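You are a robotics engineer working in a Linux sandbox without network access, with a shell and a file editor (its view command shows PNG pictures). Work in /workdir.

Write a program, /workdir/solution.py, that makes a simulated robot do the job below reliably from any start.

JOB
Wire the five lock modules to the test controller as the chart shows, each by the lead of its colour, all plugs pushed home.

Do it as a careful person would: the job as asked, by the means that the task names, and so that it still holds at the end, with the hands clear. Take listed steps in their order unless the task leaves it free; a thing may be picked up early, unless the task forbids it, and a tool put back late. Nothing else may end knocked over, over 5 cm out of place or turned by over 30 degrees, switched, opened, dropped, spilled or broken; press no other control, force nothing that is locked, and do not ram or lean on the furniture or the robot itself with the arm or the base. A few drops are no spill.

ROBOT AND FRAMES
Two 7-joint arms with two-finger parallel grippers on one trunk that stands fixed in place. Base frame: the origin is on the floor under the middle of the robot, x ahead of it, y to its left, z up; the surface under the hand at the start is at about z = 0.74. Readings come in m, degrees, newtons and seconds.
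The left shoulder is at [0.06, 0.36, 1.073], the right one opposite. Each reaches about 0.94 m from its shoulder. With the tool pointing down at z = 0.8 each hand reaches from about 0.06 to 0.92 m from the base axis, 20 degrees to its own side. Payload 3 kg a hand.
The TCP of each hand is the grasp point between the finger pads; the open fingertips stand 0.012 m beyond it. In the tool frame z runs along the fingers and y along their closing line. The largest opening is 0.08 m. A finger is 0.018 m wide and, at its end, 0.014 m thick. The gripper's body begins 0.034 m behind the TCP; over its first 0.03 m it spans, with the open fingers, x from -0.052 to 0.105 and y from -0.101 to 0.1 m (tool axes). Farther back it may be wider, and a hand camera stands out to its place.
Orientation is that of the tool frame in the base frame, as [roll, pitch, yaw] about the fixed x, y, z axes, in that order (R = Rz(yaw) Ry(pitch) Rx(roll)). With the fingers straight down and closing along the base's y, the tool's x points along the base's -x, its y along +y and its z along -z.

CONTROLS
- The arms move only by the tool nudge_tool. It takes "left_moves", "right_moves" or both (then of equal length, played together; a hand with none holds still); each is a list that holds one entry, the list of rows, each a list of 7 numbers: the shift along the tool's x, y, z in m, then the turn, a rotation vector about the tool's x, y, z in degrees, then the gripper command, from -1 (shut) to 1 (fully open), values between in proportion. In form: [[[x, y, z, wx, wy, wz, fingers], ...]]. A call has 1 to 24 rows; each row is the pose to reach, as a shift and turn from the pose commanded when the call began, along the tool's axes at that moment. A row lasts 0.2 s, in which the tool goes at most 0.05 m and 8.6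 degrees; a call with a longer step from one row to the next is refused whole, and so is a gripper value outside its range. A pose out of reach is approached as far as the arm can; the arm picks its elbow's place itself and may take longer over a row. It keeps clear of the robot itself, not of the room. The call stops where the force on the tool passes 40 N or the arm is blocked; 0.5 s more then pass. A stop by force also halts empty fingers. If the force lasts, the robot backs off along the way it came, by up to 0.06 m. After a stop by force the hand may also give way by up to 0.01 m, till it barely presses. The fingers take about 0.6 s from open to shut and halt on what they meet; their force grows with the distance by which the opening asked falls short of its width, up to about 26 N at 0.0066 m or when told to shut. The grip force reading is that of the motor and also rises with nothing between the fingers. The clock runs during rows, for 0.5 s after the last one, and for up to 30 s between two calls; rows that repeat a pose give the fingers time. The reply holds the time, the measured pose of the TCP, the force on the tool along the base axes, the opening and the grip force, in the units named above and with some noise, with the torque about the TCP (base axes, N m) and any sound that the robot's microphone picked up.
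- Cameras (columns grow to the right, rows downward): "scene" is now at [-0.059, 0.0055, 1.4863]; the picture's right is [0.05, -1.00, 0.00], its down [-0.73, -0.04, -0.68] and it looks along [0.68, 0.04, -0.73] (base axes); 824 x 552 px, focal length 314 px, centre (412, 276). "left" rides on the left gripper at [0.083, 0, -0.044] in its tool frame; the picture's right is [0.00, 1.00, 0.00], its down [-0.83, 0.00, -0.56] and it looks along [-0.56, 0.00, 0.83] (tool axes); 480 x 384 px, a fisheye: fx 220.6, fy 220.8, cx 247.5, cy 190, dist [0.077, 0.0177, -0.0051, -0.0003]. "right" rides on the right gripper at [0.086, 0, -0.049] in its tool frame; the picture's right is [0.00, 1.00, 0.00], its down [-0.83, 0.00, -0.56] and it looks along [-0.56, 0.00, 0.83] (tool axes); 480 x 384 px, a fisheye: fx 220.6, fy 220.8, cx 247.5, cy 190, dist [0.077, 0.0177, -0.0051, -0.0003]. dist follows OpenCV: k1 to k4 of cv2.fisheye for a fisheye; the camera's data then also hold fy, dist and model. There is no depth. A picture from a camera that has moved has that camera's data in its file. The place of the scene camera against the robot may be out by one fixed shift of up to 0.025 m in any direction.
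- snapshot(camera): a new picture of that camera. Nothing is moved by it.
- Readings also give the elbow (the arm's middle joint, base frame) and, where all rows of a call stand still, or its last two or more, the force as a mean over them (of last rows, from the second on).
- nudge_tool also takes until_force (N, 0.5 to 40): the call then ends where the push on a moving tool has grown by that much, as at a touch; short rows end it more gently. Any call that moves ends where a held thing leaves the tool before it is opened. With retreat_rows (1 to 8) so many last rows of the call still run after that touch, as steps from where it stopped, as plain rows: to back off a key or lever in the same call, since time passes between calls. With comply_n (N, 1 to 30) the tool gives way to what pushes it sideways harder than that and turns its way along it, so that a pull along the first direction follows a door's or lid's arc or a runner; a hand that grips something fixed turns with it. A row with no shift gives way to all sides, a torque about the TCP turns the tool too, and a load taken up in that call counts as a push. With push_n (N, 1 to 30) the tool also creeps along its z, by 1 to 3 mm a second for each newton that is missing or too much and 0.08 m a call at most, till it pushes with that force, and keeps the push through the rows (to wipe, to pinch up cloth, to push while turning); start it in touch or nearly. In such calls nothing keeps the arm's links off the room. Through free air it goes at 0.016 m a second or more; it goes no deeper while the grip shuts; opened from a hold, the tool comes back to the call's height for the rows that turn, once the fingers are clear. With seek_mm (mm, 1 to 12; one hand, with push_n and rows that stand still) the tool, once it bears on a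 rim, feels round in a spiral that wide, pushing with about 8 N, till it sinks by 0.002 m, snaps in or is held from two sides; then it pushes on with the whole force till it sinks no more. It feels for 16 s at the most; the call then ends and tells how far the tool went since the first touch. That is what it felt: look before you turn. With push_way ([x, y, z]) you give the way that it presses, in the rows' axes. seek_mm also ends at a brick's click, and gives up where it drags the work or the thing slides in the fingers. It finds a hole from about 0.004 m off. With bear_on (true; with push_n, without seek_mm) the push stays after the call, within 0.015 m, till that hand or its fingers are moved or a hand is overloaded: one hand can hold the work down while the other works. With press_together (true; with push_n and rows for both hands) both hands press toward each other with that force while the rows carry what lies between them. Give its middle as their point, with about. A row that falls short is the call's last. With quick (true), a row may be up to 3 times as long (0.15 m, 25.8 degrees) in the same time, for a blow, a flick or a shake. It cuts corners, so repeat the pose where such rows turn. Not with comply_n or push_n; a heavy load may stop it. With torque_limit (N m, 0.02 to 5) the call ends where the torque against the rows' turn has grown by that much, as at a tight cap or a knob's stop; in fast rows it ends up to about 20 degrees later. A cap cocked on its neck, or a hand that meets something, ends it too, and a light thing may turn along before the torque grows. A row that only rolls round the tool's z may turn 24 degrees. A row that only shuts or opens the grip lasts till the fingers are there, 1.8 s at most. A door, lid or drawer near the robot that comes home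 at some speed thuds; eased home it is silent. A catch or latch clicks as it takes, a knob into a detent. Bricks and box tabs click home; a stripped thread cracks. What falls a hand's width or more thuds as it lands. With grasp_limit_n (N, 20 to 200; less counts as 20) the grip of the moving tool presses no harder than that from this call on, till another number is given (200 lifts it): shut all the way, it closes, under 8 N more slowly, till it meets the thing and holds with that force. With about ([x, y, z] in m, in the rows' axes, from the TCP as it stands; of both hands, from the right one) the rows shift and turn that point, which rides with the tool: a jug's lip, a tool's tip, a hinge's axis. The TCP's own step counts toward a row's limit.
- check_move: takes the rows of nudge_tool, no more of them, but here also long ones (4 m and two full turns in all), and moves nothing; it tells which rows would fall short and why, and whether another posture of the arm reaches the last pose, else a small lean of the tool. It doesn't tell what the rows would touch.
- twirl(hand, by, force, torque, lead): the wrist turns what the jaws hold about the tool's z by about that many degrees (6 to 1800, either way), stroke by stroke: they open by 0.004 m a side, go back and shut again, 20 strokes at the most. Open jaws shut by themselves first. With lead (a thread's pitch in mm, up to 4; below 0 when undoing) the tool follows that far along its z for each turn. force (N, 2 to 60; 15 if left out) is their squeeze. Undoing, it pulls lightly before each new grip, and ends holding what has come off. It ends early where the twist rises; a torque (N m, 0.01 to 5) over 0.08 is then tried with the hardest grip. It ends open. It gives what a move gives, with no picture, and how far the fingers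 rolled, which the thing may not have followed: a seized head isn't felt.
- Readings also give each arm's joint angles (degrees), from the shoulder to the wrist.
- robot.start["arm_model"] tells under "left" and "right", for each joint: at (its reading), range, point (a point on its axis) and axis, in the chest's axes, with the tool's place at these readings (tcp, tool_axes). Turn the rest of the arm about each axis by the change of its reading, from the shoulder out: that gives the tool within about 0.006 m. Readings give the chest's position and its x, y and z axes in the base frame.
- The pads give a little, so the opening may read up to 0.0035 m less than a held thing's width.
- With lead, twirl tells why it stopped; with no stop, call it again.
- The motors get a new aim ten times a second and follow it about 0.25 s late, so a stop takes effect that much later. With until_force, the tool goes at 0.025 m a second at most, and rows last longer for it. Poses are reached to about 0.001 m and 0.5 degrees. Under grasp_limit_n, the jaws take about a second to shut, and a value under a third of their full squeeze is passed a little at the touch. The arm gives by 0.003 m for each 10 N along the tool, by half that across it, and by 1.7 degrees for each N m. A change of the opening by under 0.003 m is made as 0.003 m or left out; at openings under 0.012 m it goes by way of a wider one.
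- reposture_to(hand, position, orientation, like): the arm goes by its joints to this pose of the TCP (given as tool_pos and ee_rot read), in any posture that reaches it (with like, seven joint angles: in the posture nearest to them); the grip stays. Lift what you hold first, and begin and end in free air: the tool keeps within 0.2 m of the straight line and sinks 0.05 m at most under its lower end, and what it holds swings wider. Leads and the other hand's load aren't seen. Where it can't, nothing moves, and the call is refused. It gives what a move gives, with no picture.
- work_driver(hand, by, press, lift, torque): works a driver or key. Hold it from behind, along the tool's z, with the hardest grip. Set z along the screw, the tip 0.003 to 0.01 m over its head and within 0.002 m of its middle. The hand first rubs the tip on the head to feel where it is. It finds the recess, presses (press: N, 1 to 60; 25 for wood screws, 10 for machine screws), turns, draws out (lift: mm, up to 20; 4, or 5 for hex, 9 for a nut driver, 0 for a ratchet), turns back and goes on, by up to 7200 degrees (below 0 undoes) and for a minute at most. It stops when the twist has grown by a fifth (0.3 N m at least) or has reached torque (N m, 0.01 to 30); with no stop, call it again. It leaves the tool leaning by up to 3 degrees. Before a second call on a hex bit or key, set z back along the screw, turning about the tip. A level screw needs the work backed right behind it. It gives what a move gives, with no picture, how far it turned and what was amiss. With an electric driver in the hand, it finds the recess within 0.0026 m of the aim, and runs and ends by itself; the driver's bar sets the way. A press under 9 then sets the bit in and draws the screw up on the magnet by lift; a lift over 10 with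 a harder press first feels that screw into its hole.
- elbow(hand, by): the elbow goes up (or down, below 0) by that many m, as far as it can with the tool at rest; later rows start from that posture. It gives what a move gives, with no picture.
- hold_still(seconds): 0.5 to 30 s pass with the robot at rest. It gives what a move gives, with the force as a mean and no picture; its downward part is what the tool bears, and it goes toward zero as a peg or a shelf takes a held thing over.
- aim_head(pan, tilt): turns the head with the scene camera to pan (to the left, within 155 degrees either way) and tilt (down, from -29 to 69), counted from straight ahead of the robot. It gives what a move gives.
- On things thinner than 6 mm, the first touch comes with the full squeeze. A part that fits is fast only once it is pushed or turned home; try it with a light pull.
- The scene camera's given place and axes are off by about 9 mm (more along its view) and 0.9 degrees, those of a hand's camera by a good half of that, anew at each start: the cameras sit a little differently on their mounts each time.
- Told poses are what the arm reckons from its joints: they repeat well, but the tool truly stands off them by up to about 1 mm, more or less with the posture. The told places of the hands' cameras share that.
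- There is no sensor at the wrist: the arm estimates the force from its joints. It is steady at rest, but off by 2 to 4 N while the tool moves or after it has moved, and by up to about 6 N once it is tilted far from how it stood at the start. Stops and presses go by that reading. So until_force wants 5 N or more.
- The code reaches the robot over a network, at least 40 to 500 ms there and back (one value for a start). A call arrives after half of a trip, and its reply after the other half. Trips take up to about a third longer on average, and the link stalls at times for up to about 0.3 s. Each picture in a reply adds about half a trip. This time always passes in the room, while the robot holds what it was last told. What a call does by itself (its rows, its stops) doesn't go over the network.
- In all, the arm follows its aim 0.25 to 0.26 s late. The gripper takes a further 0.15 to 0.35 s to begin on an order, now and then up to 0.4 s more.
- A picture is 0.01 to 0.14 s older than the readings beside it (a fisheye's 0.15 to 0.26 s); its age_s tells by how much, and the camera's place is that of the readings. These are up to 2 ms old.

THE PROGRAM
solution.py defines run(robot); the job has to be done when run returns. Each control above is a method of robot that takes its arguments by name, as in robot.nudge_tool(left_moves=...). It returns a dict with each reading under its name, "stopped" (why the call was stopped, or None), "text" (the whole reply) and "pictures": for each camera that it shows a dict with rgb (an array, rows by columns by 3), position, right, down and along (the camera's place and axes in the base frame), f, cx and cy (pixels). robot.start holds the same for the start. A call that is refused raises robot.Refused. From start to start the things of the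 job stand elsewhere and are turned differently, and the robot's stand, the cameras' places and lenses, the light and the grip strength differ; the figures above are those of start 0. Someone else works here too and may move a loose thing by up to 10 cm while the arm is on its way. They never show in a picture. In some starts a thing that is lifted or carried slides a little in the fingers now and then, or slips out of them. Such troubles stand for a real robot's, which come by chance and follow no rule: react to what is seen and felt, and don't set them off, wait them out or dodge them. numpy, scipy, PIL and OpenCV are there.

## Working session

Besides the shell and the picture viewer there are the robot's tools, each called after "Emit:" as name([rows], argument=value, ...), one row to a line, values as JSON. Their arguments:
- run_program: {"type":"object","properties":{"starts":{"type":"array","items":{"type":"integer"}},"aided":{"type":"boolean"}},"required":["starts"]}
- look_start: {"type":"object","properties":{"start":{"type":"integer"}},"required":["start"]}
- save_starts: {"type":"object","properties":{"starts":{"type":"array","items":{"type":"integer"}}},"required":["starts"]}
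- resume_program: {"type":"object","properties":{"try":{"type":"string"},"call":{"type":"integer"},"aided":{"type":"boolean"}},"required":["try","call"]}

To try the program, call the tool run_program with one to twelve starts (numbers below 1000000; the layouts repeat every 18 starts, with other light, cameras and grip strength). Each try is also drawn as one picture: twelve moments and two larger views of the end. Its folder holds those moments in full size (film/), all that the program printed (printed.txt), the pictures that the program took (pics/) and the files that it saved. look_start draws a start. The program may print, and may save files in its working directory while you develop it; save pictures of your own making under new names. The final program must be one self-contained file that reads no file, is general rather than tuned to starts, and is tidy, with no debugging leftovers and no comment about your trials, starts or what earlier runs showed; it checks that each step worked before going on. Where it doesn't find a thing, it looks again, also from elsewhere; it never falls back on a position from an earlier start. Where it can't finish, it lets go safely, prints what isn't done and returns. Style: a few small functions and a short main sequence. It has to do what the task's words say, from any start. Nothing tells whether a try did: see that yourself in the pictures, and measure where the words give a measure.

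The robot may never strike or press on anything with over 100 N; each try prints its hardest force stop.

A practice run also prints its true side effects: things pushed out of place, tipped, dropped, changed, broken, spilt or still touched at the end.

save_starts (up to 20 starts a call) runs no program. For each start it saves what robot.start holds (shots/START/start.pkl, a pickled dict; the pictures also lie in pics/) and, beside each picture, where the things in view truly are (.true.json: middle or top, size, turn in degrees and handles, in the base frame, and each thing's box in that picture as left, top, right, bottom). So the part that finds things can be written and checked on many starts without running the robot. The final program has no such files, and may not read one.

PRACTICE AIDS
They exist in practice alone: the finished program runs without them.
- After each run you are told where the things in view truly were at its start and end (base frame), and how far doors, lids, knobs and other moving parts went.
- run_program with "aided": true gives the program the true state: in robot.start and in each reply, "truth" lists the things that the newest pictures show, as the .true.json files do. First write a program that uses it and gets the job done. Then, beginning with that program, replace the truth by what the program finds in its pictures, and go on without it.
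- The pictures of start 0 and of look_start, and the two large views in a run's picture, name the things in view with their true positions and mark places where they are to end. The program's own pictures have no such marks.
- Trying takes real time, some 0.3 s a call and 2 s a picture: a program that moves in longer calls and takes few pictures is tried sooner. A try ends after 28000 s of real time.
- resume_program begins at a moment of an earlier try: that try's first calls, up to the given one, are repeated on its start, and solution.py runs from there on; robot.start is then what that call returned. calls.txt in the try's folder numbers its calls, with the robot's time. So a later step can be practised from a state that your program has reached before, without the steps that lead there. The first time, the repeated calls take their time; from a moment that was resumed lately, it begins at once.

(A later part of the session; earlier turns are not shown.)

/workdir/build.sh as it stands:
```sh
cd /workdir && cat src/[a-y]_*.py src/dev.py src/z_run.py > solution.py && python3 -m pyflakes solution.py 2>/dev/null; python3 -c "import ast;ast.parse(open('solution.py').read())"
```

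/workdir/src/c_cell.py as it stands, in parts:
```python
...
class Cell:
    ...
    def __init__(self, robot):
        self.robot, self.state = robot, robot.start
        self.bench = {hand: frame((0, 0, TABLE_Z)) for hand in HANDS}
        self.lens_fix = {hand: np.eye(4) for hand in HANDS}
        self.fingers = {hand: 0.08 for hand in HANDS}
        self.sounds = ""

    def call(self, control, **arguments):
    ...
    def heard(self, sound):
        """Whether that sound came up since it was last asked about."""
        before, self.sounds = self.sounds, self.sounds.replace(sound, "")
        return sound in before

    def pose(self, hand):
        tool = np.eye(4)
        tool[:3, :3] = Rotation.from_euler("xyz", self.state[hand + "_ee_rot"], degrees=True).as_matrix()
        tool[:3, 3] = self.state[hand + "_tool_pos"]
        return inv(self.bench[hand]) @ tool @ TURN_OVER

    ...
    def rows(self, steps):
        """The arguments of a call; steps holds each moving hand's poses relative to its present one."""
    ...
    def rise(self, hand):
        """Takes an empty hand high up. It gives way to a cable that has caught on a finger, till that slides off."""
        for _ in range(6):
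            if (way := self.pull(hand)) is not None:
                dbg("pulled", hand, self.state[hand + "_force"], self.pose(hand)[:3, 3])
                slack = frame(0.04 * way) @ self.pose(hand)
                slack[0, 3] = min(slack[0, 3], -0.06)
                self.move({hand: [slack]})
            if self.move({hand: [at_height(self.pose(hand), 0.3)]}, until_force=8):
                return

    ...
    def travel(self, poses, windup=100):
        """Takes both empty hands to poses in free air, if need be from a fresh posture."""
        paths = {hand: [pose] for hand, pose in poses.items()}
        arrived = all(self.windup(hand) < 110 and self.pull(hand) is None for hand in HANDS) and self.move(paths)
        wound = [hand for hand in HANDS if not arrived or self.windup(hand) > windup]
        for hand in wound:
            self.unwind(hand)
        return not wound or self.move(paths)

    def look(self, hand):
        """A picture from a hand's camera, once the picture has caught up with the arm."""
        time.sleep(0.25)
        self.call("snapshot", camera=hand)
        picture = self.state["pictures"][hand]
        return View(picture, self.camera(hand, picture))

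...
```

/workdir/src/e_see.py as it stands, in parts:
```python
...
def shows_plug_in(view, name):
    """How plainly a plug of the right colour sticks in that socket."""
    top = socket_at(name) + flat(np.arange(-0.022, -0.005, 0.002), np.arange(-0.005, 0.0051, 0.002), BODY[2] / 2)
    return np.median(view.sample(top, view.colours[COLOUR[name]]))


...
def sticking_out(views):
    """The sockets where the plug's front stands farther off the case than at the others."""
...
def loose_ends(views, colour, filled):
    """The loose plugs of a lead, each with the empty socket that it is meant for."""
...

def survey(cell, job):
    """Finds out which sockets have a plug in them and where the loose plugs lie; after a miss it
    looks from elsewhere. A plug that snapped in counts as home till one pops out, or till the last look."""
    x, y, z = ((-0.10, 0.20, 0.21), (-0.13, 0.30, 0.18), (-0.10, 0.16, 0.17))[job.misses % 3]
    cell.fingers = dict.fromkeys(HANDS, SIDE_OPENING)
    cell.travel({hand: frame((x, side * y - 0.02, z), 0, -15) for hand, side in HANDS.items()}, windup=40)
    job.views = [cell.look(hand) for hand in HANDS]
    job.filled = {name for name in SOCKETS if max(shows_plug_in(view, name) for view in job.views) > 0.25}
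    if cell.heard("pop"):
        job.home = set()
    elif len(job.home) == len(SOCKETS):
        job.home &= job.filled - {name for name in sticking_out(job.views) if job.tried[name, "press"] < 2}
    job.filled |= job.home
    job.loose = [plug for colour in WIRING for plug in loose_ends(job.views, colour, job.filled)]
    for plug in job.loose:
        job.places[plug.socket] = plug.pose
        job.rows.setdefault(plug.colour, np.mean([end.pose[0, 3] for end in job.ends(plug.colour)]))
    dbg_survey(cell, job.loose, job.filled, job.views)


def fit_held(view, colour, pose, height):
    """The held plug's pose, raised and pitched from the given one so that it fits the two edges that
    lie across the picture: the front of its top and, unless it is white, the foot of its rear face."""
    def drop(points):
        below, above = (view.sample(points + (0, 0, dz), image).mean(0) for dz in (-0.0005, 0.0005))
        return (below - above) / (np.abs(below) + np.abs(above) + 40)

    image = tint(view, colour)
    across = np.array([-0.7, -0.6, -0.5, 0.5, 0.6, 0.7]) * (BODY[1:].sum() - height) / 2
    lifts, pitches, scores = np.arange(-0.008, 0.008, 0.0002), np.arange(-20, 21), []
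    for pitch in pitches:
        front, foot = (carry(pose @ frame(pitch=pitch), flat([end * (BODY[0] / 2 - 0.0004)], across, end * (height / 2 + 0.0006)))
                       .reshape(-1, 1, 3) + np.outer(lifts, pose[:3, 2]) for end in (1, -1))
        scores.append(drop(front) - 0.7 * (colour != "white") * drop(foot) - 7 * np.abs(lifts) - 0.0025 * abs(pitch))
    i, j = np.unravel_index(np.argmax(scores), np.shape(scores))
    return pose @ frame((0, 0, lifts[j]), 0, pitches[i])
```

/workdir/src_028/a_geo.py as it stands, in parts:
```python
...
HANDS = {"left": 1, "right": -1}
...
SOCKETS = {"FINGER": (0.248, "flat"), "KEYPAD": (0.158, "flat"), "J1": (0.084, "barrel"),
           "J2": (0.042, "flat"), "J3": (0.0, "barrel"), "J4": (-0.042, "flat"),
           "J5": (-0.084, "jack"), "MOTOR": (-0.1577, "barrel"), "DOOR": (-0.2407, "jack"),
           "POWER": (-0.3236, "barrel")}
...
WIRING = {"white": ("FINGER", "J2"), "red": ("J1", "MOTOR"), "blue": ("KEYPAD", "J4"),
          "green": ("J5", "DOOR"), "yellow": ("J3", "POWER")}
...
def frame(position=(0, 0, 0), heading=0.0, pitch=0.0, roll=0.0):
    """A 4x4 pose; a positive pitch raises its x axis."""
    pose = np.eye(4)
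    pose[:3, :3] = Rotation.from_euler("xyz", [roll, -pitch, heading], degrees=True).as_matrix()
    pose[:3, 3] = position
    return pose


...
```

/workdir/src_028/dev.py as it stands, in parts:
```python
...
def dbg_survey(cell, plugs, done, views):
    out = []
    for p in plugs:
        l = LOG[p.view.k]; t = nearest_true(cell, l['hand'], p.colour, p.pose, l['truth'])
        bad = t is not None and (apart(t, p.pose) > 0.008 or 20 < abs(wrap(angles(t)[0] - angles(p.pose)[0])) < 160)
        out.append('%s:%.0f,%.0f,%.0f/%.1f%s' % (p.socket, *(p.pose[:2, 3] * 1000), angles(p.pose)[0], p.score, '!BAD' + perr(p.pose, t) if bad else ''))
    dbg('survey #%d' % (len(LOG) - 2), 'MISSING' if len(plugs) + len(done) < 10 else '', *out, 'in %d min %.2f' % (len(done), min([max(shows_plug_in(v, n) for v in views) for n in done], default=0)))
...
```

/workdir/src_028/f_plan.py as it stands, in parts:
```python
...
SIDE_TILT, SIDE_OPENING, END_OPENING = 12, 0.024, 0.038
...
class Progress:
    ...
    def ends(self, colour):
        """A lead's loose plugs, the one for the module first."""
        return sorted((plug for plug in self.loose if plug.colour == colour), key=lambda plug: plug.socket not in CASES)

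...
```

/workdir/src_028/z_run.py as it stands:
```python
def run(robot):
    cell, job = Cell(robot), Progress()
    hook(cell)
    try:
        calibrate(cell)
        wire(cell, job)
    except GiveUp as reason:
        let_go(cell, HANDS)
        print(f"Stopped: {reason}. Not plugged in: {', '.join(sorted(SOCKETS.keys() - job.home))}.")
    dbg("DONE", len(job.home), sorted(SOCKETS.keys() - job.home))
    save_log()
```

```bash
cd /workdir && python3 - <<'E'
def sub(p,a,b):
    s=open(p).read(); assert s.count(a)==1,(p,a,s.count(a)); open(p,'w').write(s.replace(a,b))
sub('src/c_cell.py','''        self.sounds = ""
''','''        self.sounds, self.snagged = "", False
''')
sub('src/c_cell.py','''                slack = frame(0.04 * way) @ self.pose(hand)
''','''                self.snagged, slack = True, frame(0.04 * way) @ self.pose(hand)
''')
sub('src/c_cell.py','''        paths = {hand: [pose] for hand, pose in poses.items()}
        arrived''','''        paths = {hand: [pose] for hand, pose in poses.items()}
        dbg_force(self)
        arrived''')
s=open('src/e_see.py').read()
a=s.index('def survey('); b=s.index('def fit_held(')
s=s[:a]+'''def check_sockets(cell, job):
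    """A plug that snapped in counts as home till one pops out, or till the last look. Then those
    that stick out are in doubt, and all of them if a hand has tugged at a cable."""
    job.filled = {name for name in SOCKETS if max(shows_plug_in(view, name) for view in job.views) > 0.25}
    if cell.heard("pop"):
        job.home = set()
    elif len(job.home) == len(SOCKETS):
        doubtful = SOCKETS if cell.snagged else sticking_out(job.views)
        job.home = job.filled - {name for name in doubtful if job.tried[name, "press"] < 2}
        cell.snagged = False
    job.filled |= job.home


def survey(cell, job):
    """Finds out which sockets have a plug in them and where the loose plugs lie; after a miss it
    looks from elsewhere."""
    x, y, z = ((-0.10, 0.20, 0.21), (-0.13, 0.30, 0.18), (-0.10, 0.16, 0.17))[job.misses % 3]
    cell.fingers = dict.fromkeys(HANDS, SIDE_OPENING)
    cell.travel({hand: frame((x, side * y - 0.02, z), 0, -15) for hand, side in HANDS.items()}, windup=40)
    job.views = [cell.look(hand) for hand in HANDS]
    check_sockets(cell, job)
    job.loose = [plug for colour in WIRING for plug in loose_ends(job.views, colour, job.filled)]
    for plug in job.loose:
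        job.places[plug.socket] = plug.pose
        job.rows.setdefault(plug.colour, np.mean([end.pose[0, 3] for end in job.ends(plug.colour)]))
    dbg_survey(cell, job.loose, job.filled, job.views)


'''+s[b:]
open('src/e_see.py','w').write(s)
open('src/dev.py','a').write('''FORCES = []
def dbg_force(cell):
    FORCES.extend(np.hypot(*cell.state[h + '_force'][:2]) for h in HANDS)
''')
sub('src/z_run.py','sorted(SOCKETS.keys() - job.home))\n    save_log','sorted(SOCKETS.keys() - job.home), np.sort(FORCES)[-3:])\n    save_log')
E
sh build.sh; sed -n '/^def advance/,$p' src/g_do.py
```

```text
def advance(cell, job):
    """Does the next piece of work; whether it got hold of anything."""
    if job.filled - job.home:
        return press_home(cell, min(job.filled - job.home), job)
    colour = job.next_lead()
    grips = [grip for plug in job.ends(colour) if (grip := best_grip(cell, plug, job))]
    if stuck := set(WIRING[colour]) - job.filled - {grip.plug.socket for grip in grips}:
        if job.misses < 2:
            return False
        if draw_out(cell, sorted(stuck)[job.tried[colour] % len(stuck)], job):
            return True
    if all(grip.plugs_in for grip in grips):
        grips = shut_in(cell, colour, job) or grips
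    return bool(grips) and move_plugs(cell, first_things_first(grips), job)


def wire(cell, job):
    """Looks, moves a lead or a plug, and looks again, till all are home."""
    for _ in range(MAX_STEPS):
        survey(cell, job)
        if len(job.home) == len(SOCKETS):
            return
        job.misses = 0 if advance(cell, job) else job.misses + 1
    raise GiveUp("too many attempts")
```

Emit:
run_program(starts=[68,86,122,73,75,76,81,79,83,88,85,80], aided=true)

```text
start 68: the program ran to its end; ended at 530 s after 281 calls; force stops 0; side effects: none; picture: runs/032_start68/film.png
truly, at the start (base frame, m): white lead middle [0.484, -0.146, 0.743]; white plug middle [0.464, 0.112, 0.746], turned 5.0 degrees; white plug middle [0.496, -0.403, 0.746], turned -180.0 degrees; red lead middle [0.435, -0.159, 0.745]; red plug middle [0.451, 0.09, 0.746], turned 16.0 degrees; red plug middle [0.4, -0.414, 0.746], turned 180.0 degrees; blue lead middle [0.528, -0.105, 0.742]; blue plug middle [0.52, 0.156, 0.746], turned 2.0 degrees; blue plug middle [0.533, -0.365, 0.746], turned -178.0 degrees; green lead middle [0.403, 0.022, 0.742]; green plug middle [0.375, 0.282, 0.746], turned 6.0 degrees; green plug middle [0.429, -0.237, 0.746], turned -179.0 degrees; yellow lead middle [0.477, 0.012, 0.744]; yellow plug middle [0.474, 0.273, 0.746], turned 0.0 degrees; yellow plug middle [0.456, -0.246, 0.746], turned 168.0 degrees; wiring chart middle [0.855, 0.021, 0.923], turned -98.0 degrees
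truly, at the end (base frame, m): white lead middle [0.504, 0.067, 0.765]; white plug middle [0.58, 0.235, 0.776], turned -87.0 degrees; white plug middle [0.58, 0.03, 0.776], turned -90.0 degrees; red lead middle [0.461, -0.05, 0.755]; red plug middle [0.581, 0.072, 0.776], turned -90.0 degrees; red plug middle [0.581, -0.17, 0.776], turned -90.0 degrees; blue lead middle [0.491, 0.014, 0.766]; blue plug middle [0.58, 0.146, 0.776], turned -90.0 degrees; blue plug middle [0.58, -0.054, 0.776], turned -90.0 degrees; green lead middle [0.446, -0.179, 0.755]; green plug middle [0.583, -0.096, 0.776], turned -90.0 degrees; green plug middle [0.583, -0.253, 0.776], turned -90.0 degrees; yellow lead middle [0.502, -0.139, 0.754]; yellow plug middle [0.581, -0.012, 0.776], turned -90.0 degrees; yellow plug middle [0.581, -0.336, 0.775], turned -91.0 degrees; wiring chart middle [0.855, 0.021, 0.923], turned -98.0 degrees
[529.0] DONE 10 [] [2.7,2.9,3.3]

start 86: the program ran to its end; ended at 411 s after 247 calls; force stops 0; side effects: none; picture: runs/032_start86/film.png
truly, at the start (base frame, m): white lead middle [0.484, -0.146, 0.743]; white plug middle [0.464, 0.112, 0.746], turned 5.0 degrees; white plug middle [0.496, -0.403, 0.746], turned -180.0 degrees; red lead middle [0.435, -0.159, 0.745]; red plug middle [0.451, 0.09, 0.746], turned 16.0 degrees; red plug middle [0.4, -0.414, 0.746], turned 180.0 degrees; blue lead middle [0.528, -0.105, 0.742]; blue plug middle [0.52, 0.156, 0.746], turned 2.0 degrees; blue plug middle [0.533, -0.365, 0.746], turned -178.0 degrees; green lead middle [0.403, 0.022, 0.742]; green plug middle [0.375, 0.282, 0.746], turned 6.0 degrees; green plug middle [0.429, -0.237, 0.746], turned -179.0 degrees; yellow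 lead middle [0.477, 0.012, 0.744]; yellow plug middle [0.474, 0.273, 0.746], turned 0.0 degrees; yellow plug middle [0.456, -0.246, 0.746], turned 168.0 degrees; wiring chart middle [0.855, 0.021, 0.923], turned -98.0 degrees
truly, at the end (base frame, m): white lead middle [0.504, 0.072, 0.764]; white plug middle [0.58, 0.235, 0.776], turned -87.0 degrees; white plug middle [0.58, 0.03, 0.776], turned -90.0 degrees; red lead middle [0.456, -0.063, 0.758]; red plug middle [0.581, 0.072, 0.776], turned -90.0 degrees; red plug middle [0.581, -0.17, 0.776], turned -90.0 degrees; blue lead middle [0.502, 0.006, 0.769]; blue plug middle [0.58, 0.145, 0.776], turned -88.0 degrees; blue plug middle [0.58, -0.054, 0.776], turned -90.0 degrees; green lead middle [0.462, -0.128, 0.762]; green plug middle [0.583, -0.096, 0.776], turned -89.0 degrees; green plug middle [0.583, -0.253, 0.776], turned -90.0 degrees; yellow lead middle [0.52, -0.128, 0.756]; yellow plug middle [0.58, -0.011, 0.776], turned -93.0 degrees; yellow plug middle [0.581, -0.336, 0.776], turned -91.0 degrees; wiring chart middle [0.855, 0.021, 0.923], turned -98.0 degrees
[410.6] DONE 10 [] [1.6,1.7,2.8]

start 122: the program ran to its end; ended at 523 s after 289 calls; force stops 0; side effects: none; picture: runs/032_start122/film.png
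truly, at the start (base frame, m): white lead middle [0.484, -0.146, 0.743]; white plug middle [0.464, 0.112, 0.746], turned 5.0 degrees; white plug middle [0.496, -0.403, 0.746], turned -180.0 degrees; red lead middle [0.435, -0.159, 0.745]; red plug middle [0.451, 0.09, 0.746], turned 16.0 degrees; red plug middle [0.4, -0.414, 0.746], turned 180.0 degrees; blue lead middle [0.528, -0.105, 0.742]; blue plug middle [0.52, 0.156, 0.746], turned 2.0 degrees; blue plug middle [0.533, -0.365, 0.746], turned -178.0 degrees; green lead middle [0.403, 0.022, 0.742]; green plug middle [0.375, 0.282, 0.746], turned 6.0 degrees; green plug middle [0.429, -0.237, 0.746], turned -179.0 degrees; yellow lead middle [0.477, 0.012, 0.744]; yellow plug middle [0.474, 0.273, 0.746], turned 0.0 degrees; yellow plug middle [0.456, -0.246, 0.746], turned 168.0 degrees; wiring chart middle [0.855, 0.021, 0.923], turned -98.0 degrees
truly, at the end (base frame, m): white lead middle [0.507, 0.064, 0.762]; white plug middle [0.58, 0.235, 0.776], turned -89.0 degrees; white plug middle [0.58, 0.03, 0.776], turned -90.0 degrees; red lead middle [0.459, -0.054, 0.755]; red plug middle [0.581, 0.072, 0.776], turned -90.0 degrees; red plug middle [0.581, -0.17, 0.776], turned -90.0 degrees; blue lead middle [0.488, -0.003, 0.756]; blue plug middle [0.58, 0.146, 0.776], turned -90.0 degrees; blue plug middle [0.58, -0.054, 0.776], turned -90.0 degrees; green lead middle [0.453, -0.157, 0.754]; green plug middle [0.583, -0.096, 0.776], turned -90.0 degrees; green plug middle [0.583, -0.253, 0.776], turned -90.0 degrees; yellow lead middle [0.5, -0.142, 0.753]; yellow plug middle [0.581, -0.012, 0.776], turned -91.0 degrees; yellow plug middle [0.581, -0.336, 0.776], turned -90.0 degrees; wiring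 chart middle [0.855, 0.021, 0.923], turned -98.0 degrees
[521.6] DONE 10 [] [2.1,2.1,2.6]

start 73: the program ran to its end; ended at 483 s after 250 calls; force stops 0; side effects: none; picture: runs/032_start73/film.png
truly, at the start (base frame, m): white lead middle [0.455, -0.038, 0.742]; white plug middle [0.451, 0.223, 0.746], turned 1.0 degrees; white plug middle [0.456, -0.298, 0.746], turned -179.0 degrees; red lead middle [0.391, -0.031, 0.742]; red plug middle [0.374, 0.23, 0.746], turned 3.0 degrees; red plug middle [0.405, -0.291, 0.746], turned -176.0 degrees; blue lead middle [0.538, -0.011, 0.742]; blue plug middle [0.534, 0.25, 0.746], turned 0.0 degrees; blue plug middle [0.537, -0.271, 0.746], turned -180.0 degrees; green lead middle [0.434, 0.061, 0.742]; green plug middle [0.439, 0.324, 0.746], turned -4.0 degrees; green plug middle [0.428, -0.202, 0.746], turned 179.0 degrees; yellow lead middle [0.501, 0.093, 0.742]; yellow plug middle [0.51, 0.353, 0.746], turned -2.0 degrees; yellow plug middle [0.488, -0.168, 0.746], turned 178.0 degrees; wiring chart middle [0.824, 0.002, 0.923], turned -93.0 degrees
truly, at the end (base frame, m): white lead middle [0.476, 0.183, 0.755]; white plug middle [0.58, 0.336, 0.776], turned -90.0 degrees; white plug middle [0.58, 0.13, 0.776], turned -90.0 degrees; red lead middle [0.454, 0.049, 0.756]; red plug middle [0.581, 0.172, 0.776], turned -90.0 degrees; red plug middle [0.581, -0.07, 0.776], turned -90.0 degrees; blue lead middle [0.481, 0.112, 0.758]; blue plug middle [0.58, 0.245, 0.776], turned -89.0 degrees; blue plug middle [0.58, 0.046, 0.776], turned -90.0 degrees; green lead middle [0.476, -0.015, 0.757]; green plug middle [0.583, 0.004, 0.776], turned -90.0 degrees; green plug middle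 [0.583, -0.153, 0.776], turned -90.0 degrees; yellow lead middle [0.471, -0.067, 0.753]; yellow plug middle [0.581, 0.088, 0.776], turned -91.0 degrees; yellow plug middle [0.581, -0.236, 0.776], turned -90.0 degrees; wiring chart middle [0.824, 0.002, 0.923], turned -93.0 degrees
[481.6] DONE 10 [] [2.2,2.3,2.4]

start 75: the program ran to its end; ended at 404 s after 246 calls; force stops 0; side effects: none; picture: runs/032_start75/film.png
truly, at the start (base frame, m): white lead middle [0.462, -0.034, 0.743]; white plug middle [0.473, 0.226, 0.746], turned -3.0 degrees; white plug middle [0.445, -0.293, 0.746], turned 178.0 degrees; red lead middle [0.421, 0.08, 0.742]; red plug middle [0.463, 0.334, 0.746], turned -1.0 degrees; red plug middle [0.375, -0.174, 0.746], turned 170.0 degrees; blue lead middle [0.535, 0.007, 0.742]; blue plug middle [0.548, 0.267, 0.746], turned -3.0 degrees; blue plug middle [0.519, -0.253, 0.746], turned 177.0 degrees; green lead middle [0.419, -0.021, 0.743]; green plug middle [0.433, 0.242, 0.746], turned -3.0 degrees; green plug middle [0.402, -0.282, 0.746], turned -179.0 degrees; yellow lead middle [0.449, 0.042, 0.743]; yellow plug middle [0.507, 0.294, 0.746], turned -10.0 degrees; yellow plug middle [0.436, -0.214, 0.746], turned -170.0 degrees; wiring chart middle [0.82, -0.045, 0.923], turned -85.0 degrees
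truly, at the end (base frame, m): white lead middle [0.488, 0.178, 0.756]; white plug middle [0.58, 0.336, 0.776], turned -90.0 degrees; white plug middle [0.58, 0.13, 0.776], turned -89.0 degrees; red lead middle [0.454, 0.048, 0.755]; red plug middle [0.581, 0.172, 0.775], turned -90.0 degrees; red plug middle [0.581, -0.07, 0.776], turned -90.0 degrees; blue lead middle [0.483, 0.102, 0.754]; blue plug middle [0.58, 0.245, 0.775], turned -89.0 degrees; blue plug middle [0.58, 0.046, 0.776], turned -90.0 degrees; green lead middle [0.46, -0.033, 0.756]; green plug middle [0.583, 0.004, 0.776], turned -90.0 degrees; green plug middle [0.583, -0.153, 0.776], turned -90.0 degrees; yellow lead middle [0.512, -0.034, 0.761]; yellow plug middle [0.581, 0.088, 0.776], turned -90.0 degrees; yellow plug middle [0.581, -0.236, 0.776], turned -91.0 degrees; wiring chart middle [0.82, -0.045, 0.923], turned -85.0 degrees
[403.5] DONE 10 [] [3.,3.2,3.8]

start 76: the program ran to its end; ended at 382 s after 237 calls; force stops 0; side effects: none; picture: runs/032_start76/film.png
truly, at the start (base frame, m): white lead middle [0.459, -0.063, 0.742]; white plug middle [0.448, 0.197, 0.746], turned 2.0 degrees; white plug middle [0.466, -0.323, 0.746], turned -178.0 degrees; red lead middle [0.398, -0.068, 0.742]; red plug middle [0.385, 0.193, 0.746], turned 3.0 degrees; red plug middle [0.409, -0.328, 0.746], turned -177.0 degrees; blue lead middle [0.555, -0.039, 0.742]; blue plug middle [0.555, 0.221, 0.746], turned 0.0 degrees; blue plug middle [0.553, -0.3, 0.746], turned 180.0 degrees; green lead middle [0.42, 0.154, 0.742]; green plug middle [0.422, 0.417, 0.746], turned -1.0 degrees; green plug middle [0.414, -0.109, 0.746], turned 179.0 degrees; yellow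 lead middle [0.514, 0.004, 0.742]; yellow plug middle [0.521, 0.264, 0.746], turned -2.0 degrees; yellow plug middle [0.503, -0.257, 0.746], turned 178.0 degrees; wiring chart middle [0.795, -0.048, 0.923], turned -88.0 degrees
truly, at the end (base frame, m): white lead middle [0.469, 0.141, 0.754]; white plug middle [0.58, 0.286, 0.776], turned -90.0 degrees; white plug middle [0.58, 0.08, 0.776], turned -90.0 degrees; red lead middle [0.456, 0.015, 0.756]; red plug middle [0.581, 0.122, 0.776], turned -90.0 degrees; red plug middle [0.581, -0.12, 0.776], turned -90.0 degrees; blue lead middle [0.46, 0.079, 0.757]; blue plug middle [0.58, 0.196, 0.776], turned -90.0 degrees; blue plug middle [0.58, -0.004, 0.775], turned -91.0 degrees; green lead middle [0.451, -0.1, 0.754]; green plug middle [0.583, -0.046, 0.776], turned -90.0 degrees; green plug middle [0.583, -0.203, 0.776], turned -90.0 degrees; yellow lead middle [0.47, -0.119, 0.754]; yellow plug middle [0.581, 0.038, 0.776], turned -90.0 degrees; yellow plug middle [0.581, -0.286, 0.776], turned -90.0 degrees; wiring chart middle [0.795, -0.048, 0.923], turned -88.0 degrees
[381.3] DONE 10 [] [2.7,2.9,3.5]

start 81: the program ran to its end; ended at 531 s after 327 calls; force stops 0; side effects: none; picture: runs/032_start81/film.png
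truly, at the start (base frame, m): white lead middle [0.493, -0.227, 0.743]; white plug middle [0.463, 0.03, 0.746], turned 9.0 degrees; white plug middle [0.524, -0.485, 0.746], turned -171.0 degrees; red lead middle [0.43, -0.232, 0.742]; red plug middle [0.387, 0.025, 0.746], turned 9.0 degrees; red plug middle [0.469, -0.49, 0.746], turned -171.0 degrees; blue lead middle [0.546, -0.126, 0.742]; blue plug middle [0.546, 0.134, 0.746], turned 0.0 degrees; blue plug middle [0.542, -0.387, 0.746], turned 180.0 degrees; green lead middle [0.452, -0.012, 0.742]; green plug middle [0.464, 0.251, 0.746], turned -2.0 degrees; green plug middle [0.453, -0.274, 0.746], turned -173.0 degrees; yellow lead middle [0.461, -0.079, 0.744]; yellow plug middle [0.43, 0.163, 0.746], turned 31.0 degrees; yellow plug middle [0.481, -0.332, 0.746], turned -163.0 degrees; wiring chart middle [0.808, -0.114, 0.923], turned -86.0 degrees
truly, at the end (base frame, m): white lead middle [0.503, 0.013, 0.76]; white plug middle [0.58, 0.185, 0.776], turned -87.0 degrees; white plug middle [0.58, -0.02, 0.776], turned -89.0 degrees; red lead middle [0.454, -0.102, 0.756]; red plug middle [0.581, 0.022, 0.776], turned -90.0 degrees; red plug middle [0.581, -0.22, 0.776], turned -90.0 degrees; blue lead middle [0.48, -0.027, 0.756]; blue plug middle [0.58, 0.096, 0.776], turned -89.0 degrees; blue plug middle [0.58, -0.104, 0.775], turned -90.0 degrees; green lead middle [0.502, -0.15, 0.758]; green plug middle [0.583, -0.146, 0.776], turned -91.0 degrees; green plug middle [0.583, -0.303, 0.776], turned -90.0 degrees; yellow lead middle [0.502, -0.187, 0.759]; yellow plug middle [0.581, -0.062, 0.776], turned -89.0 degrees; yellow plug middle [0.581, -0.386, 0.776], turned -91.0 degrees; wiring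 chart middle [0.808, -0.114, 0.923], turned -86.0 degrees
[530.3] DONE 10 [] [3.,3.3,3.9]

start 79: the program ran to its end; ended at 363 s after 248 calls; force stops 0; side effects: none; picture: runs/032_start79/film.png
truly, at the start (base frame, m): white lead middle [0.579, -0.119, 0.742]; white plug middle [0.56, 0.14, 0.746], turned 4.0 degrees; white plug middle [0.601, -0.379, 0.746], turned -174.0 degrees; red lead middle [0.483, -0.028, 0.742]; red plug middle [0.48, 0.233, 0.746], turned 0.0 degrees; red plug middle [0.482, -0.289, 0.746], turned -180.0 degrees; blue lead middle [0.652, -0.045, 0.742]; blue plug middle [0.651, 0.215, 0.746], turned 0.0 degrees; blue plug middle [0.649, -0.306, 0.746], turned 180.0 degrees; green lead middle [0.528, 0.09, 0.742]; green plug middle [0.539, 0.353, 0.746], turned -3.0 degrees; green plug middle [0.514, -0.172, 0.746], turned 177.0 degrees; yellow lead middle [0.603, 0.03, 0.742]; yellow plug middle [0.597, 0.29, 0.746], turned 1.0 degrees; yellow plug middle [0.607, -0.231, 0.746], turned -177.0 degrees; wiring chart middle [0.921, 0.068, 0.923], turned -86.0 degrees
truly, at the end (base frame, m): white lead middle [0.567, 0.094, 0.754]; white plug middle [0.68, 0.236, 0.776], turned -90.0 degrees; white plug middle [0.68, 0.03, 0.776], turned -90.0 degrees; red lead middle [0.556, -0.035, 0.757]; red plug middle [0.681, 0.072, 0.776], turned -90.0 degrees; red plug middle [0.681, -0.17, 0.776], turned -90.0 degrees; blue lead middle [0.559, 0.034, 0.756]; blue plug middle [0.68, 0.146, 0.776], turned -90.0 degrees; blue plug middle [0.68, -0.054, 0.775], turned -91.0 degrees; green lead middle [0.55, -0.154, 0.754]; green plug middle [0.683, -0.096, 0.776], turned -90.0 degrees; green plug middle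 [0.683, -0.253, 0.776], turned -90.0 degrees; yellow lead middle [0.573, -0.164, 0.753]; yellow plug middle [0.681, -0.012, 0.776], turned -90.0 degrees; yellow plug middle [0.681, -0.336, 0.776], turned -90.0 degrees; wiring chart middle [0.921, 0.068, 0.923], turned -86.0 degrees
[362.7] DONE 10 [] [3.1,3.4,3.7]

start 83: the program ran to its end; ended at 424 s after 270 calls; force stops 0; side effects: none; picture: runs/032_start83/film.png
truly, at the start (base frame, m): white lead middle [0.633, -0.066, 0.743]; white plug middle [0.654, 0.193, 0.75], turned -12.0 degrees; white plug middle [0.632, -0.326, 0.746], turned -179.0 degrees; red lead middle [0.513, 0.089, 0.742]; red plug middle [0.51, 0.35, 0.746], turned 0.0 degrees; red plug middle [0.512, -0.171, 0.746], turned -180.0 degrees; blue lead middle [0.684, 0.046, 0.742]; blue plug middle [0.684, 0.306, 0.746], turned 0.0 degrees; blue plug middle [0.68, -0.215, 0.746], turned 180.0 degrees; green lead middle [0.604, 0.161, 0.742]; green plug middle [0.655, 0.412, 0.746], turned -4.0 degrees; green plug middle [0.575, -0.096, 0.746], turned 178.0 degrees; yellow lead middle [0.622, 0.074, 0.743]; yellow plug middle [0.618, 0.325, 0.746], turned 15.0 degrees; yellow plug middle [0.59, -0.182, 0.746], turned 174.0 degrees
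truly, at the end (base frame, m): white lead middle [0.637, 0.173, 0.76]; white plug middle [0.73, 0.335, 0.776], turned -89.0 degrees; white plug middle [0.73, 0.13, 0.776], turned -90.0 degrees; red lead middle [0.604, 0.048, 0.755]; red plug middle [0.731, 0.172, 0.776], turned -90.0 degrees; red plug middle [0.731, -0.07, 0.776], turned -90.0 degrees; blue lead middle [0.628, 0.095, 0.755]; blue plug middle [0.73, 0.246, 0.776], turned -90.0 degrees; blue plug middle [0.73, 0.046, 0.776], turned -90.0 degrees; green lead middle [0.627, -0.019, 0.758]; green plug middle [0.733, 0.004, 0.776], turned -90.0 degrees; green plug middle [0.733, -0.153, 0.776], turned -90.0 degrees; yellow lead middle [0.624, -0.056, 0.758]; yellow plug middle [0.731, 0.088, 0.776], turned -90.0 degrees; yellow plug middle [0.731, -0.236, 0.776], turned -90.0 degrees; wiring chart middle [0.986, 0.084, 0.923], turned -85.0 degrees
[422.8] DONE 10 [] [2.3,2.5,2.5]

start 88: the program ran to its end; ended at 398 s after 249 calls; force stops 0; side effects: none; picture: runs/032_start88/film.png
truly, at the start (base frame, m): white lead middle [0.669, -0.116, 0.743]; white plug middle [0.655, 0.145, 0.746], turned 3.0 degrees; white plug middle [0.68, -0.376, 0.746], turned -177.0 degrees; red lead middle [0.502, -0.056, 0.742]; red plug middle [0.483, 0.204, 0.746], turned 4.0 degrees; red plug middle [0.517, -0.316, 0.746], turned -176.0 degrees; blue lead middle [0.593, -0.031, 0.742]; blue plug middle [0.577, 0.229, 0.746], turned 3.0 degrees; blue plug middle [0.605, -0.291, 0.746], turned -177.0 degrees; green lead middle [0.539, 0.135, 0.742]; green plug middle [0.538, 0.398, 0.746], turned 0.0 degrees; green plug middle [0.537, -0.128, 0.746], turned -180.0 degrees; yellow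 lead middle [0.621, 0.081, 0.742]; yellow plug middle [0.623, 0.341, 0.746], turned -2.0 degrees; yellow plug middle [0.641, -0.179, 0.746], turned -168.0 degrees; wiring chart middle [0.89, 0.053, 0.923], turned -88.0 degrees
truly, at the end (base frame, m): white lead middle [0.559, 0.152, 0.756]; white plug middle [0.68, 0.285, 0.776], turned -89.0 degrees; white plug middle [0.68, 0.08, 0.776], turned -90.0 degrees; red lead middle [0.554, -0.002, 0.757]; red plug middle [0.681, 0.122, 0.776], turned -90.0 degrees; red plug middle [0.681, -0.12, 0.776], turned -90.0 degrees; blue lead middle [0.559, 0.069, 0.754]; blue plug middle [0.68, 0.196, 0.776], turned -90.0 degrees; blue plug middle [0.68, -0.004, 0.776], turned -89.0 degrees; green lead middle [0.552, -0.099, 0.755]; green plug middle [0.683, -0.046, 0.776], turned -90.0 degrees; green plug middle [0.683, -0.203, 0.776], turned -90.0 degrees; yellow lead middle [0.57, -0.119, 0.755]; yellow plug middle [0.681, 0.038, 0.776], turned -90.0 degrees; yellow plug middle [0.681, -0.286, 0.776], turned -90.0 degrees; wiring chart middle [0.89, 0.053, 0.923], turned -88.0 degrees
[397.2] DONE 10 [] [3.8,3.8,3.8]

start 85: the program ran to its end; ended at 387 s after 247 calls; force stops 0; side effects: none; picture: runs/032_start85/film.png
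truly, at the start (base frame, m): white lead middle [0.525, 0.06, 0.742]; white plug middle [0.524, 0.32, 0.746], turned 0.0 degrees; white plug middle [0.522, -0.201, 0.746], turned 180.0 degrees; red lead middle [0.467, -0.008, 0.742]; red plug middle [0.454, 0.253, 0.746], turned 3.0 degrees; red plug middle [0.478, -0.268, 0.746], turned -177.0 degrees; blue lead middle [0.59, 0.06, 0.743]; blue plug middle [0.558, 0.316, 0.746], turned 16.0 degrees; blue plug middle [0.601, -0.2, 0.746], turned -176.0 degrees; green lead middle [0.484, 0.202, 0.743]; green plug middle [0.475, 0.464, 0.746], turned 0.0 degrees; green plug middle [0.546, -0.048, 0.75], turned -149.0 degrees; yellow lead middle [0.558, 0.127, 0.742]; yellow plug middle [0.573, 0.388, 0.746], turned -4.0 degrees; yellow plug middle [0.539, -0.133, 0.746], turned 176.0 degrees; wiring chart middle [0.868, 0.104, 0.923], turned -87.0 degrees
truly, at the end (base frame, m): white lead middle [0.523, 0.237, 0.755]; white plug middle [0.63, 0.386, 0.776], turned -90.0 degrees; white plug middle [0.63, 0.18, 0.776], turned -90.0 degrees; red lead middle [0.507, 0.099, 0.754]; red plug middle [0.631, 0.222, 0.776], turned -90.0 degrees; red plug middle [0.631, -0.02, 0.776], turned -90.0 degrees; blue lead middle [0.536, 0.164, 0.757]; blue plug middle [0.63, 0.296, 0.776], turned -88.0 degrees; blue plug middle [0.63, 0.096, 0.776], turned -90.0 degrees; green lead middle [0.515, 0.018, 0.756]; green plug middle [0.633, 0.054, 0.776], turned -90.0 degrees; green plug middle [0.633, -0.103, 0.776], turned -90.0 degrees; yellow lead middle [0.537, 0.0, 0.752]; yellow plug middle [0.631, 0.138, 0.776], turned -90.0 degrees; yellow plug middle [0.631, -0.186, 0.776], turned -90.0 degrees; wiring chart middle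 [0.868, 0.104, 0.923], turned -87.0 degrees
[386.1] DONE 10 [] [2.5,2.6,2.6]

start 80: the program ran to its end; ended at 325 s after 217 calls; force stops 0; side effects: none; picture: runs/032_start80/film.png
truly, at the start (base frame, m): white lead middle [0.658, -0.115, 0.742]; white plug middle [0.608, 0.141, 0.746], turned 11.0 degrees; white plug middle [0.706, -0.37, 0.746], turned -170.0 degrees; red lead middle [0.552, -0.071, 0.743]; red plug middle [0.556, 0.177, 0.746], turned 22.0 degrees; red plug middle [0.514, -0.327, 0.746], turned 176.0 degrees; blue lead middle [0.675, -0.05, 0.743]; blue plug middle [0.685, 0.211, 0.746], turned -3.0 degrees; blue plug middle [0.65, -0.308, 0.746], turned 170.0 degrees; green lead middle [0.545, 0.034, 0.742]; green plug middle [0.517, 0.294, 0.746], turned 7.0 degrees; green plug middle [0.578, -0.226, 0.746], turned -173.0 degrees; yellow lead middle [0.638, 0.124, 0.743]; yellow plug middle [0.631, 0.385, 0.746], turned 2.0 degrees; yellow plug middle [0.611, -0.133, 0.746], turned 167.0 degrees
truly, at the end (base frame, m): white lead middle [0.657, 0.111, 0.759]; white plug middle [0.731, 0.286, 0.776], turned -90.0 degrees; white plug middle [0.73, 0.08, 0.776], turned -90.0 degrees; red lead middle [0.604, 0.003, 0.755]; red plug middle [0.731, 0.122, 0.776], turned -90.0 degrees; red plug middle [0.731, -0.12, 0.776], turned -90.0 degrees; blue lead middle [0.629, 0.056, 0.755]; blue plug middle [0.73, 0.196, 0.776], turned -90.0 degrees; blue plug middle [0.73, -0.004, 0.776], turned -90.0 degrees; green lead middle [0.598, -0.112, 0.755]; green plug middle [0.733, -0.046, 0.776], turned -90.0 degrees; green plug middle [0.733, -0.203, 0.776], turned -90.0 degrees; yellow lead middle [0.64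, -0.093, 0.755]; yellow plug middle [0.731, 0.038, 0.776], turned -90.0 degrees; yellow plug middle [0.731, -0.286, 0.776], turned -90.0 degrees; wiring chart middle [0.939, 0.127, 0.923], turned -90.0 degrees
[324.3] DONE 10 [] [1.5,2.1,2.2]
```

```bash
cd /workdir && cp -r src src_032 && for s in 68 122 81; do python3 brief.py 032_start$s | cut -c1-200; done; grep -c "lift failed\|pulled\|\] again\|pinch" runs/032_*/log.txt
```

```text
032_start68
 unw-l unw-r
 50 #10 J4:r(90,0)t-0 w27 lay -148,-350,7 h-90
 74 #13 KEYPAD:l(-90,0)t-0 w27 lay -148,180,7 h90
100 #16 KEYPAD(2.3 1.4 -1.5 h0 p-9) KEYPAD:l w15 J4:r w15 held(2.6 1.0 -1.0 h-1 p-7) OK OK
153 #22 J2:r(180,0)t-0 w15 lay -126,-400,6 h-89
177 #25 FINGER:l(0,0.024)t12 c2.8 w15 J2:r w15 bo OK OK
232 #31 POWER:r(0,0.024)t12 c1.0 w15 J3:l w15 !138 row 4 : the held thing left the tool;  [] lift failed unw-l unw-r
279 #35 POWER:r(180,0)t-0 w15 lay -126,-259,6 h-89
307 #39 POWER:r w15 J3:l(0,0.012)t12 c1.1 w15 OK OK
360 #45 J1:l(180,0)t-0 w15 lay -127,119,7 h82
383 #48 MOTOR:r w15 J1:l w15 OK OK unw-l unw-r
457 #54 DOOR:r w15 J5:l w15 OK OK unw-l unw-r
529 #60 DONE 10 [] [2.7,2.9,3.3]
032_start122
 22 #10 J4:r(90,0)t-0 w27 lay -149,-349,7 h-90
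 44 #13 KEYPAD:l(-90,0)t-0 w27 lay -159,180,7 h89
 68 #16 KEYPAD:l w15 J4:r w15 OK OK
119 #22 J2:r(180,0)t12 w15 lay -127,-400,6 h-89
142 #25 FINGER:l(0,0.024)t12 c1.7 w14 J2:r w15 bo held(3.5 0.4 1.0 h0 p3) fit z-1.8 p-1 tipz -2.4 OK FAIL 0.8 F[-26. -5. 3.] FAIL -2.7 F[-6. 3. -8.] SHORT(right,[4,-1,3],[-0,0,0],[39,35,-1,115,-16,20,
231 #31 J2:l w15 held(0.4 -0.7 -3.0 h-1 p-6) feel FAIL 4.7 F[-29. 3. 7.] FAIL 4.4 F[-1. -0. 0.] lay -204,-110,7 h-90
281 #35 J2:l w15 feel OK
316 #39 POWER:r(0,0.024)t12 c1.1 w14 J3:l w15 OK OK
367 #45 J1:l(180,0)t-0 w15 lay -127,120,7 h82
390 #48 MOTOR:r w15 J1:l w15 OK OK unw-r
451 #54 DOOR:r w15 J5:l w15 OK OK unw-l unw-r
522 #60 DONE 10 [] [2.1,2.1,2.6]
032_start81
 unw-r
 32 #10 J4:r(90,0)t12 w27 lay -149,-330,7 h-90 unw-r
 65 #13 KEYPAD:l(-90,0)t12 w27 lay -203,179,6 h90
 88 #16 KEYPAD:l w15 J4:r(0,0.012)t12 w15 OK OK
139 #22 FINGER:l(180,0)t-0 w14 bo lay -127,99,6 h90
163 #25 J2:r(180,0)t-0 w14 lay -170,-419,6 h-89
185 #28 FINGER:l c1.1 w15 J2:r w15 bo OK OK
236 #34 DOOR:r(0,0.036)t12 w14 J5:l w15 bo OK OK
287 #40
291 #42
294 #44 pinch J3 right [-0.1273,-0.1629,0.0125] 79.36 [-0.156,0.018] tugged True 0.0024 [-0.1998,-0.2135,0.024]
316 #47
319 #49 J3!BAD
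322 #51 pinch J3 right [-0.1504,-0.0866,0.0125] 47.82 [-0.156,0.018] tugged True 0.0023 [-0.1994,-0.136,0.0248]
341 #54 J3:l(180,0)t-0 w15 bo lay -127,220,6 h89
365 #57 J3:r w15 lay -138,259,7 h89
389 #60 J3:r w15 lay -126,300,7 h89
414 #63 POWER:r w15 J3:l w15 OK OK
463 #69 J1:l(180,0)t-0 w14 lay -127,109,6 h89
483 #72 MOTOR:r w15 J1:l w15 OK held(1.8 0.2 -1.8 h-1 p-7) OK
530 #78 DONE 10 [] [3.,3.3,3.9]
runs/032_start122/log.txt:0
runs/032_start68/log.txt:1
runs/032_start73/log.txt:1
runs/032_start75/log.txt:0
runs/032_start76/log.txt:0
runs/032_start79/log.txt:0
runs/032_start80/log.txt:0
runs/032_start81/log.txt:2
runs/032_start83/log.txt:0
runs/032_start85/log.txt:0
runs/032_start86/log.txt:0
runs/032_start88/log.txt:0
```

```bash
cd /workdir && cat > final.py <<'E'
import glob,re
parts=[]
for f in sorted(glob.glob('src/[a-z]_*.py')):
    lines=[l for l in open(f).read().split('\n') if not re.match(r'\s*(dbg\w*|hook|save_log)\(',l)]
    parts.append('\n'.join(lines).strip('\n'))
src='\n\n\n'.join(parts)+'\n'
compile(src,'solution.py','exec')
open('solution.py','w').write(src)
E
python3 final.py; wc -l solution.py; python3 -m pyflakes solution.py; grep -n -i "dbg\|hook\|log\b\|truth\|pickle\|open(" solution.py; awk 'length>120{print FILENAME":"FNR": "$0}' src/[a-z]_*.py | grep -v "dbg"
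```

```text
1083 solution.py
171:    warmth = np.log(rgb[..., 0] / rgb[..., 2])
172:    looks = np.dstack([np.log(rgb.mean(2)), np.clip(warmth - np.median(warmth), -0.2, 0.2)])
194:    light, eye = np.log(cv2.GaussianBlur(view.rgb.mean(2), (0, 0), 0.6) + 4), view.pose[:3, 3]
391:    light = np.log(view.sample(points).mean(2) + 4)
src/b_rig.py:21:             rows += [(0.044, y, z, 0.1, 0.0) for z in (0.10, 0.13)] if case == "KEYPAD" else [(0.025, y, 0.077, 0.1, 0.0)]
src/c_cell.py:78:             if not (self.call("nudge_tool", **self.rows(steps), **options) and all(map(self.is_at, ends, ends.values()))):
src/c_cell.py:86:         self.call("nudge_tool", **self.rows({hand: [np.eye(4)] * round(seconds / 0.2)}), push_n=force, push_way=way, **options)
src/c_cell.py:115:         if not self.call("reposture_to", hand=hand, position=tool[:3, 3].tolist(), like=self.robot.start[hand + "_joint angles"],
src/e_see.py:164:         front, foot = (carry(pose @ frame(pitch=pitch), flat([end * (BODY[0] / 2 - 0.0004)], across, end * (height / 2 + 0.0006)))
src/f_plan.py:88:              flat([-0.115, -0.072], [-0.02, 0.02], 0.04), grid([-0.04, 0.055], [-0.045, 0.045], [0.12, 0.2, 0.3]), np.array(fingers)]
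src/f_plan.py:96:     height = np.select([x > 0.08, at_rig & (x > 0.044), at_rig & (x > 0.025), at_rig & (x > 0)], [1, 0.18, 0.095, 0.072])
src/f_plan.py:140:                 cost = (12 * min(clutter(plug.view, plug.colour, between).mean(), 0.12) + 1.5 * clutter(plug.view, plug.colour, landing).mean() + 8 * abs(entry)
src/f_plan.py:142:                         + 0.3 * (abs(turn) == 90) + 0.4 * sum(job.tried[kind] for kind in kinds) + cramp(cell, hand, pose)
src/f_plan.py:169:             found += [(apart(pose, near) + mess + 0.2 * cramp(cell, hand, pose) + 0.05 * stance(cell, hand, pose)[0], hand, pose)
src/g_do.py:25:         seen = find_plugs(cell.look(grip.hand), grip.plug.colour, (x - 0.045, x + 0.045), (y - 0.045, y + 0.045), 0.0005)
src/g_do.py:78:     lower(cell, {grip.hand: at_height(cell.pose(grip.hand), grip.pose[2, 3]) for grip in grips if cell.holds(grip.hand)})
src/g_do.py:193:     if cell.travel({hand: frame((-0.04, 0, 0.05)) @ pose, idle: aside(idle, pose[1, 3])}) and cell.move({hand: [raised(pose, 0.025)]}):
src/g_do.py:207:         over_edge = [cable for view in job.views for cable in find_cable(view, colour) if cable[0, 3] < TABLE_EDGE + 0.012]
python3.13: No module named pyflakes
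```

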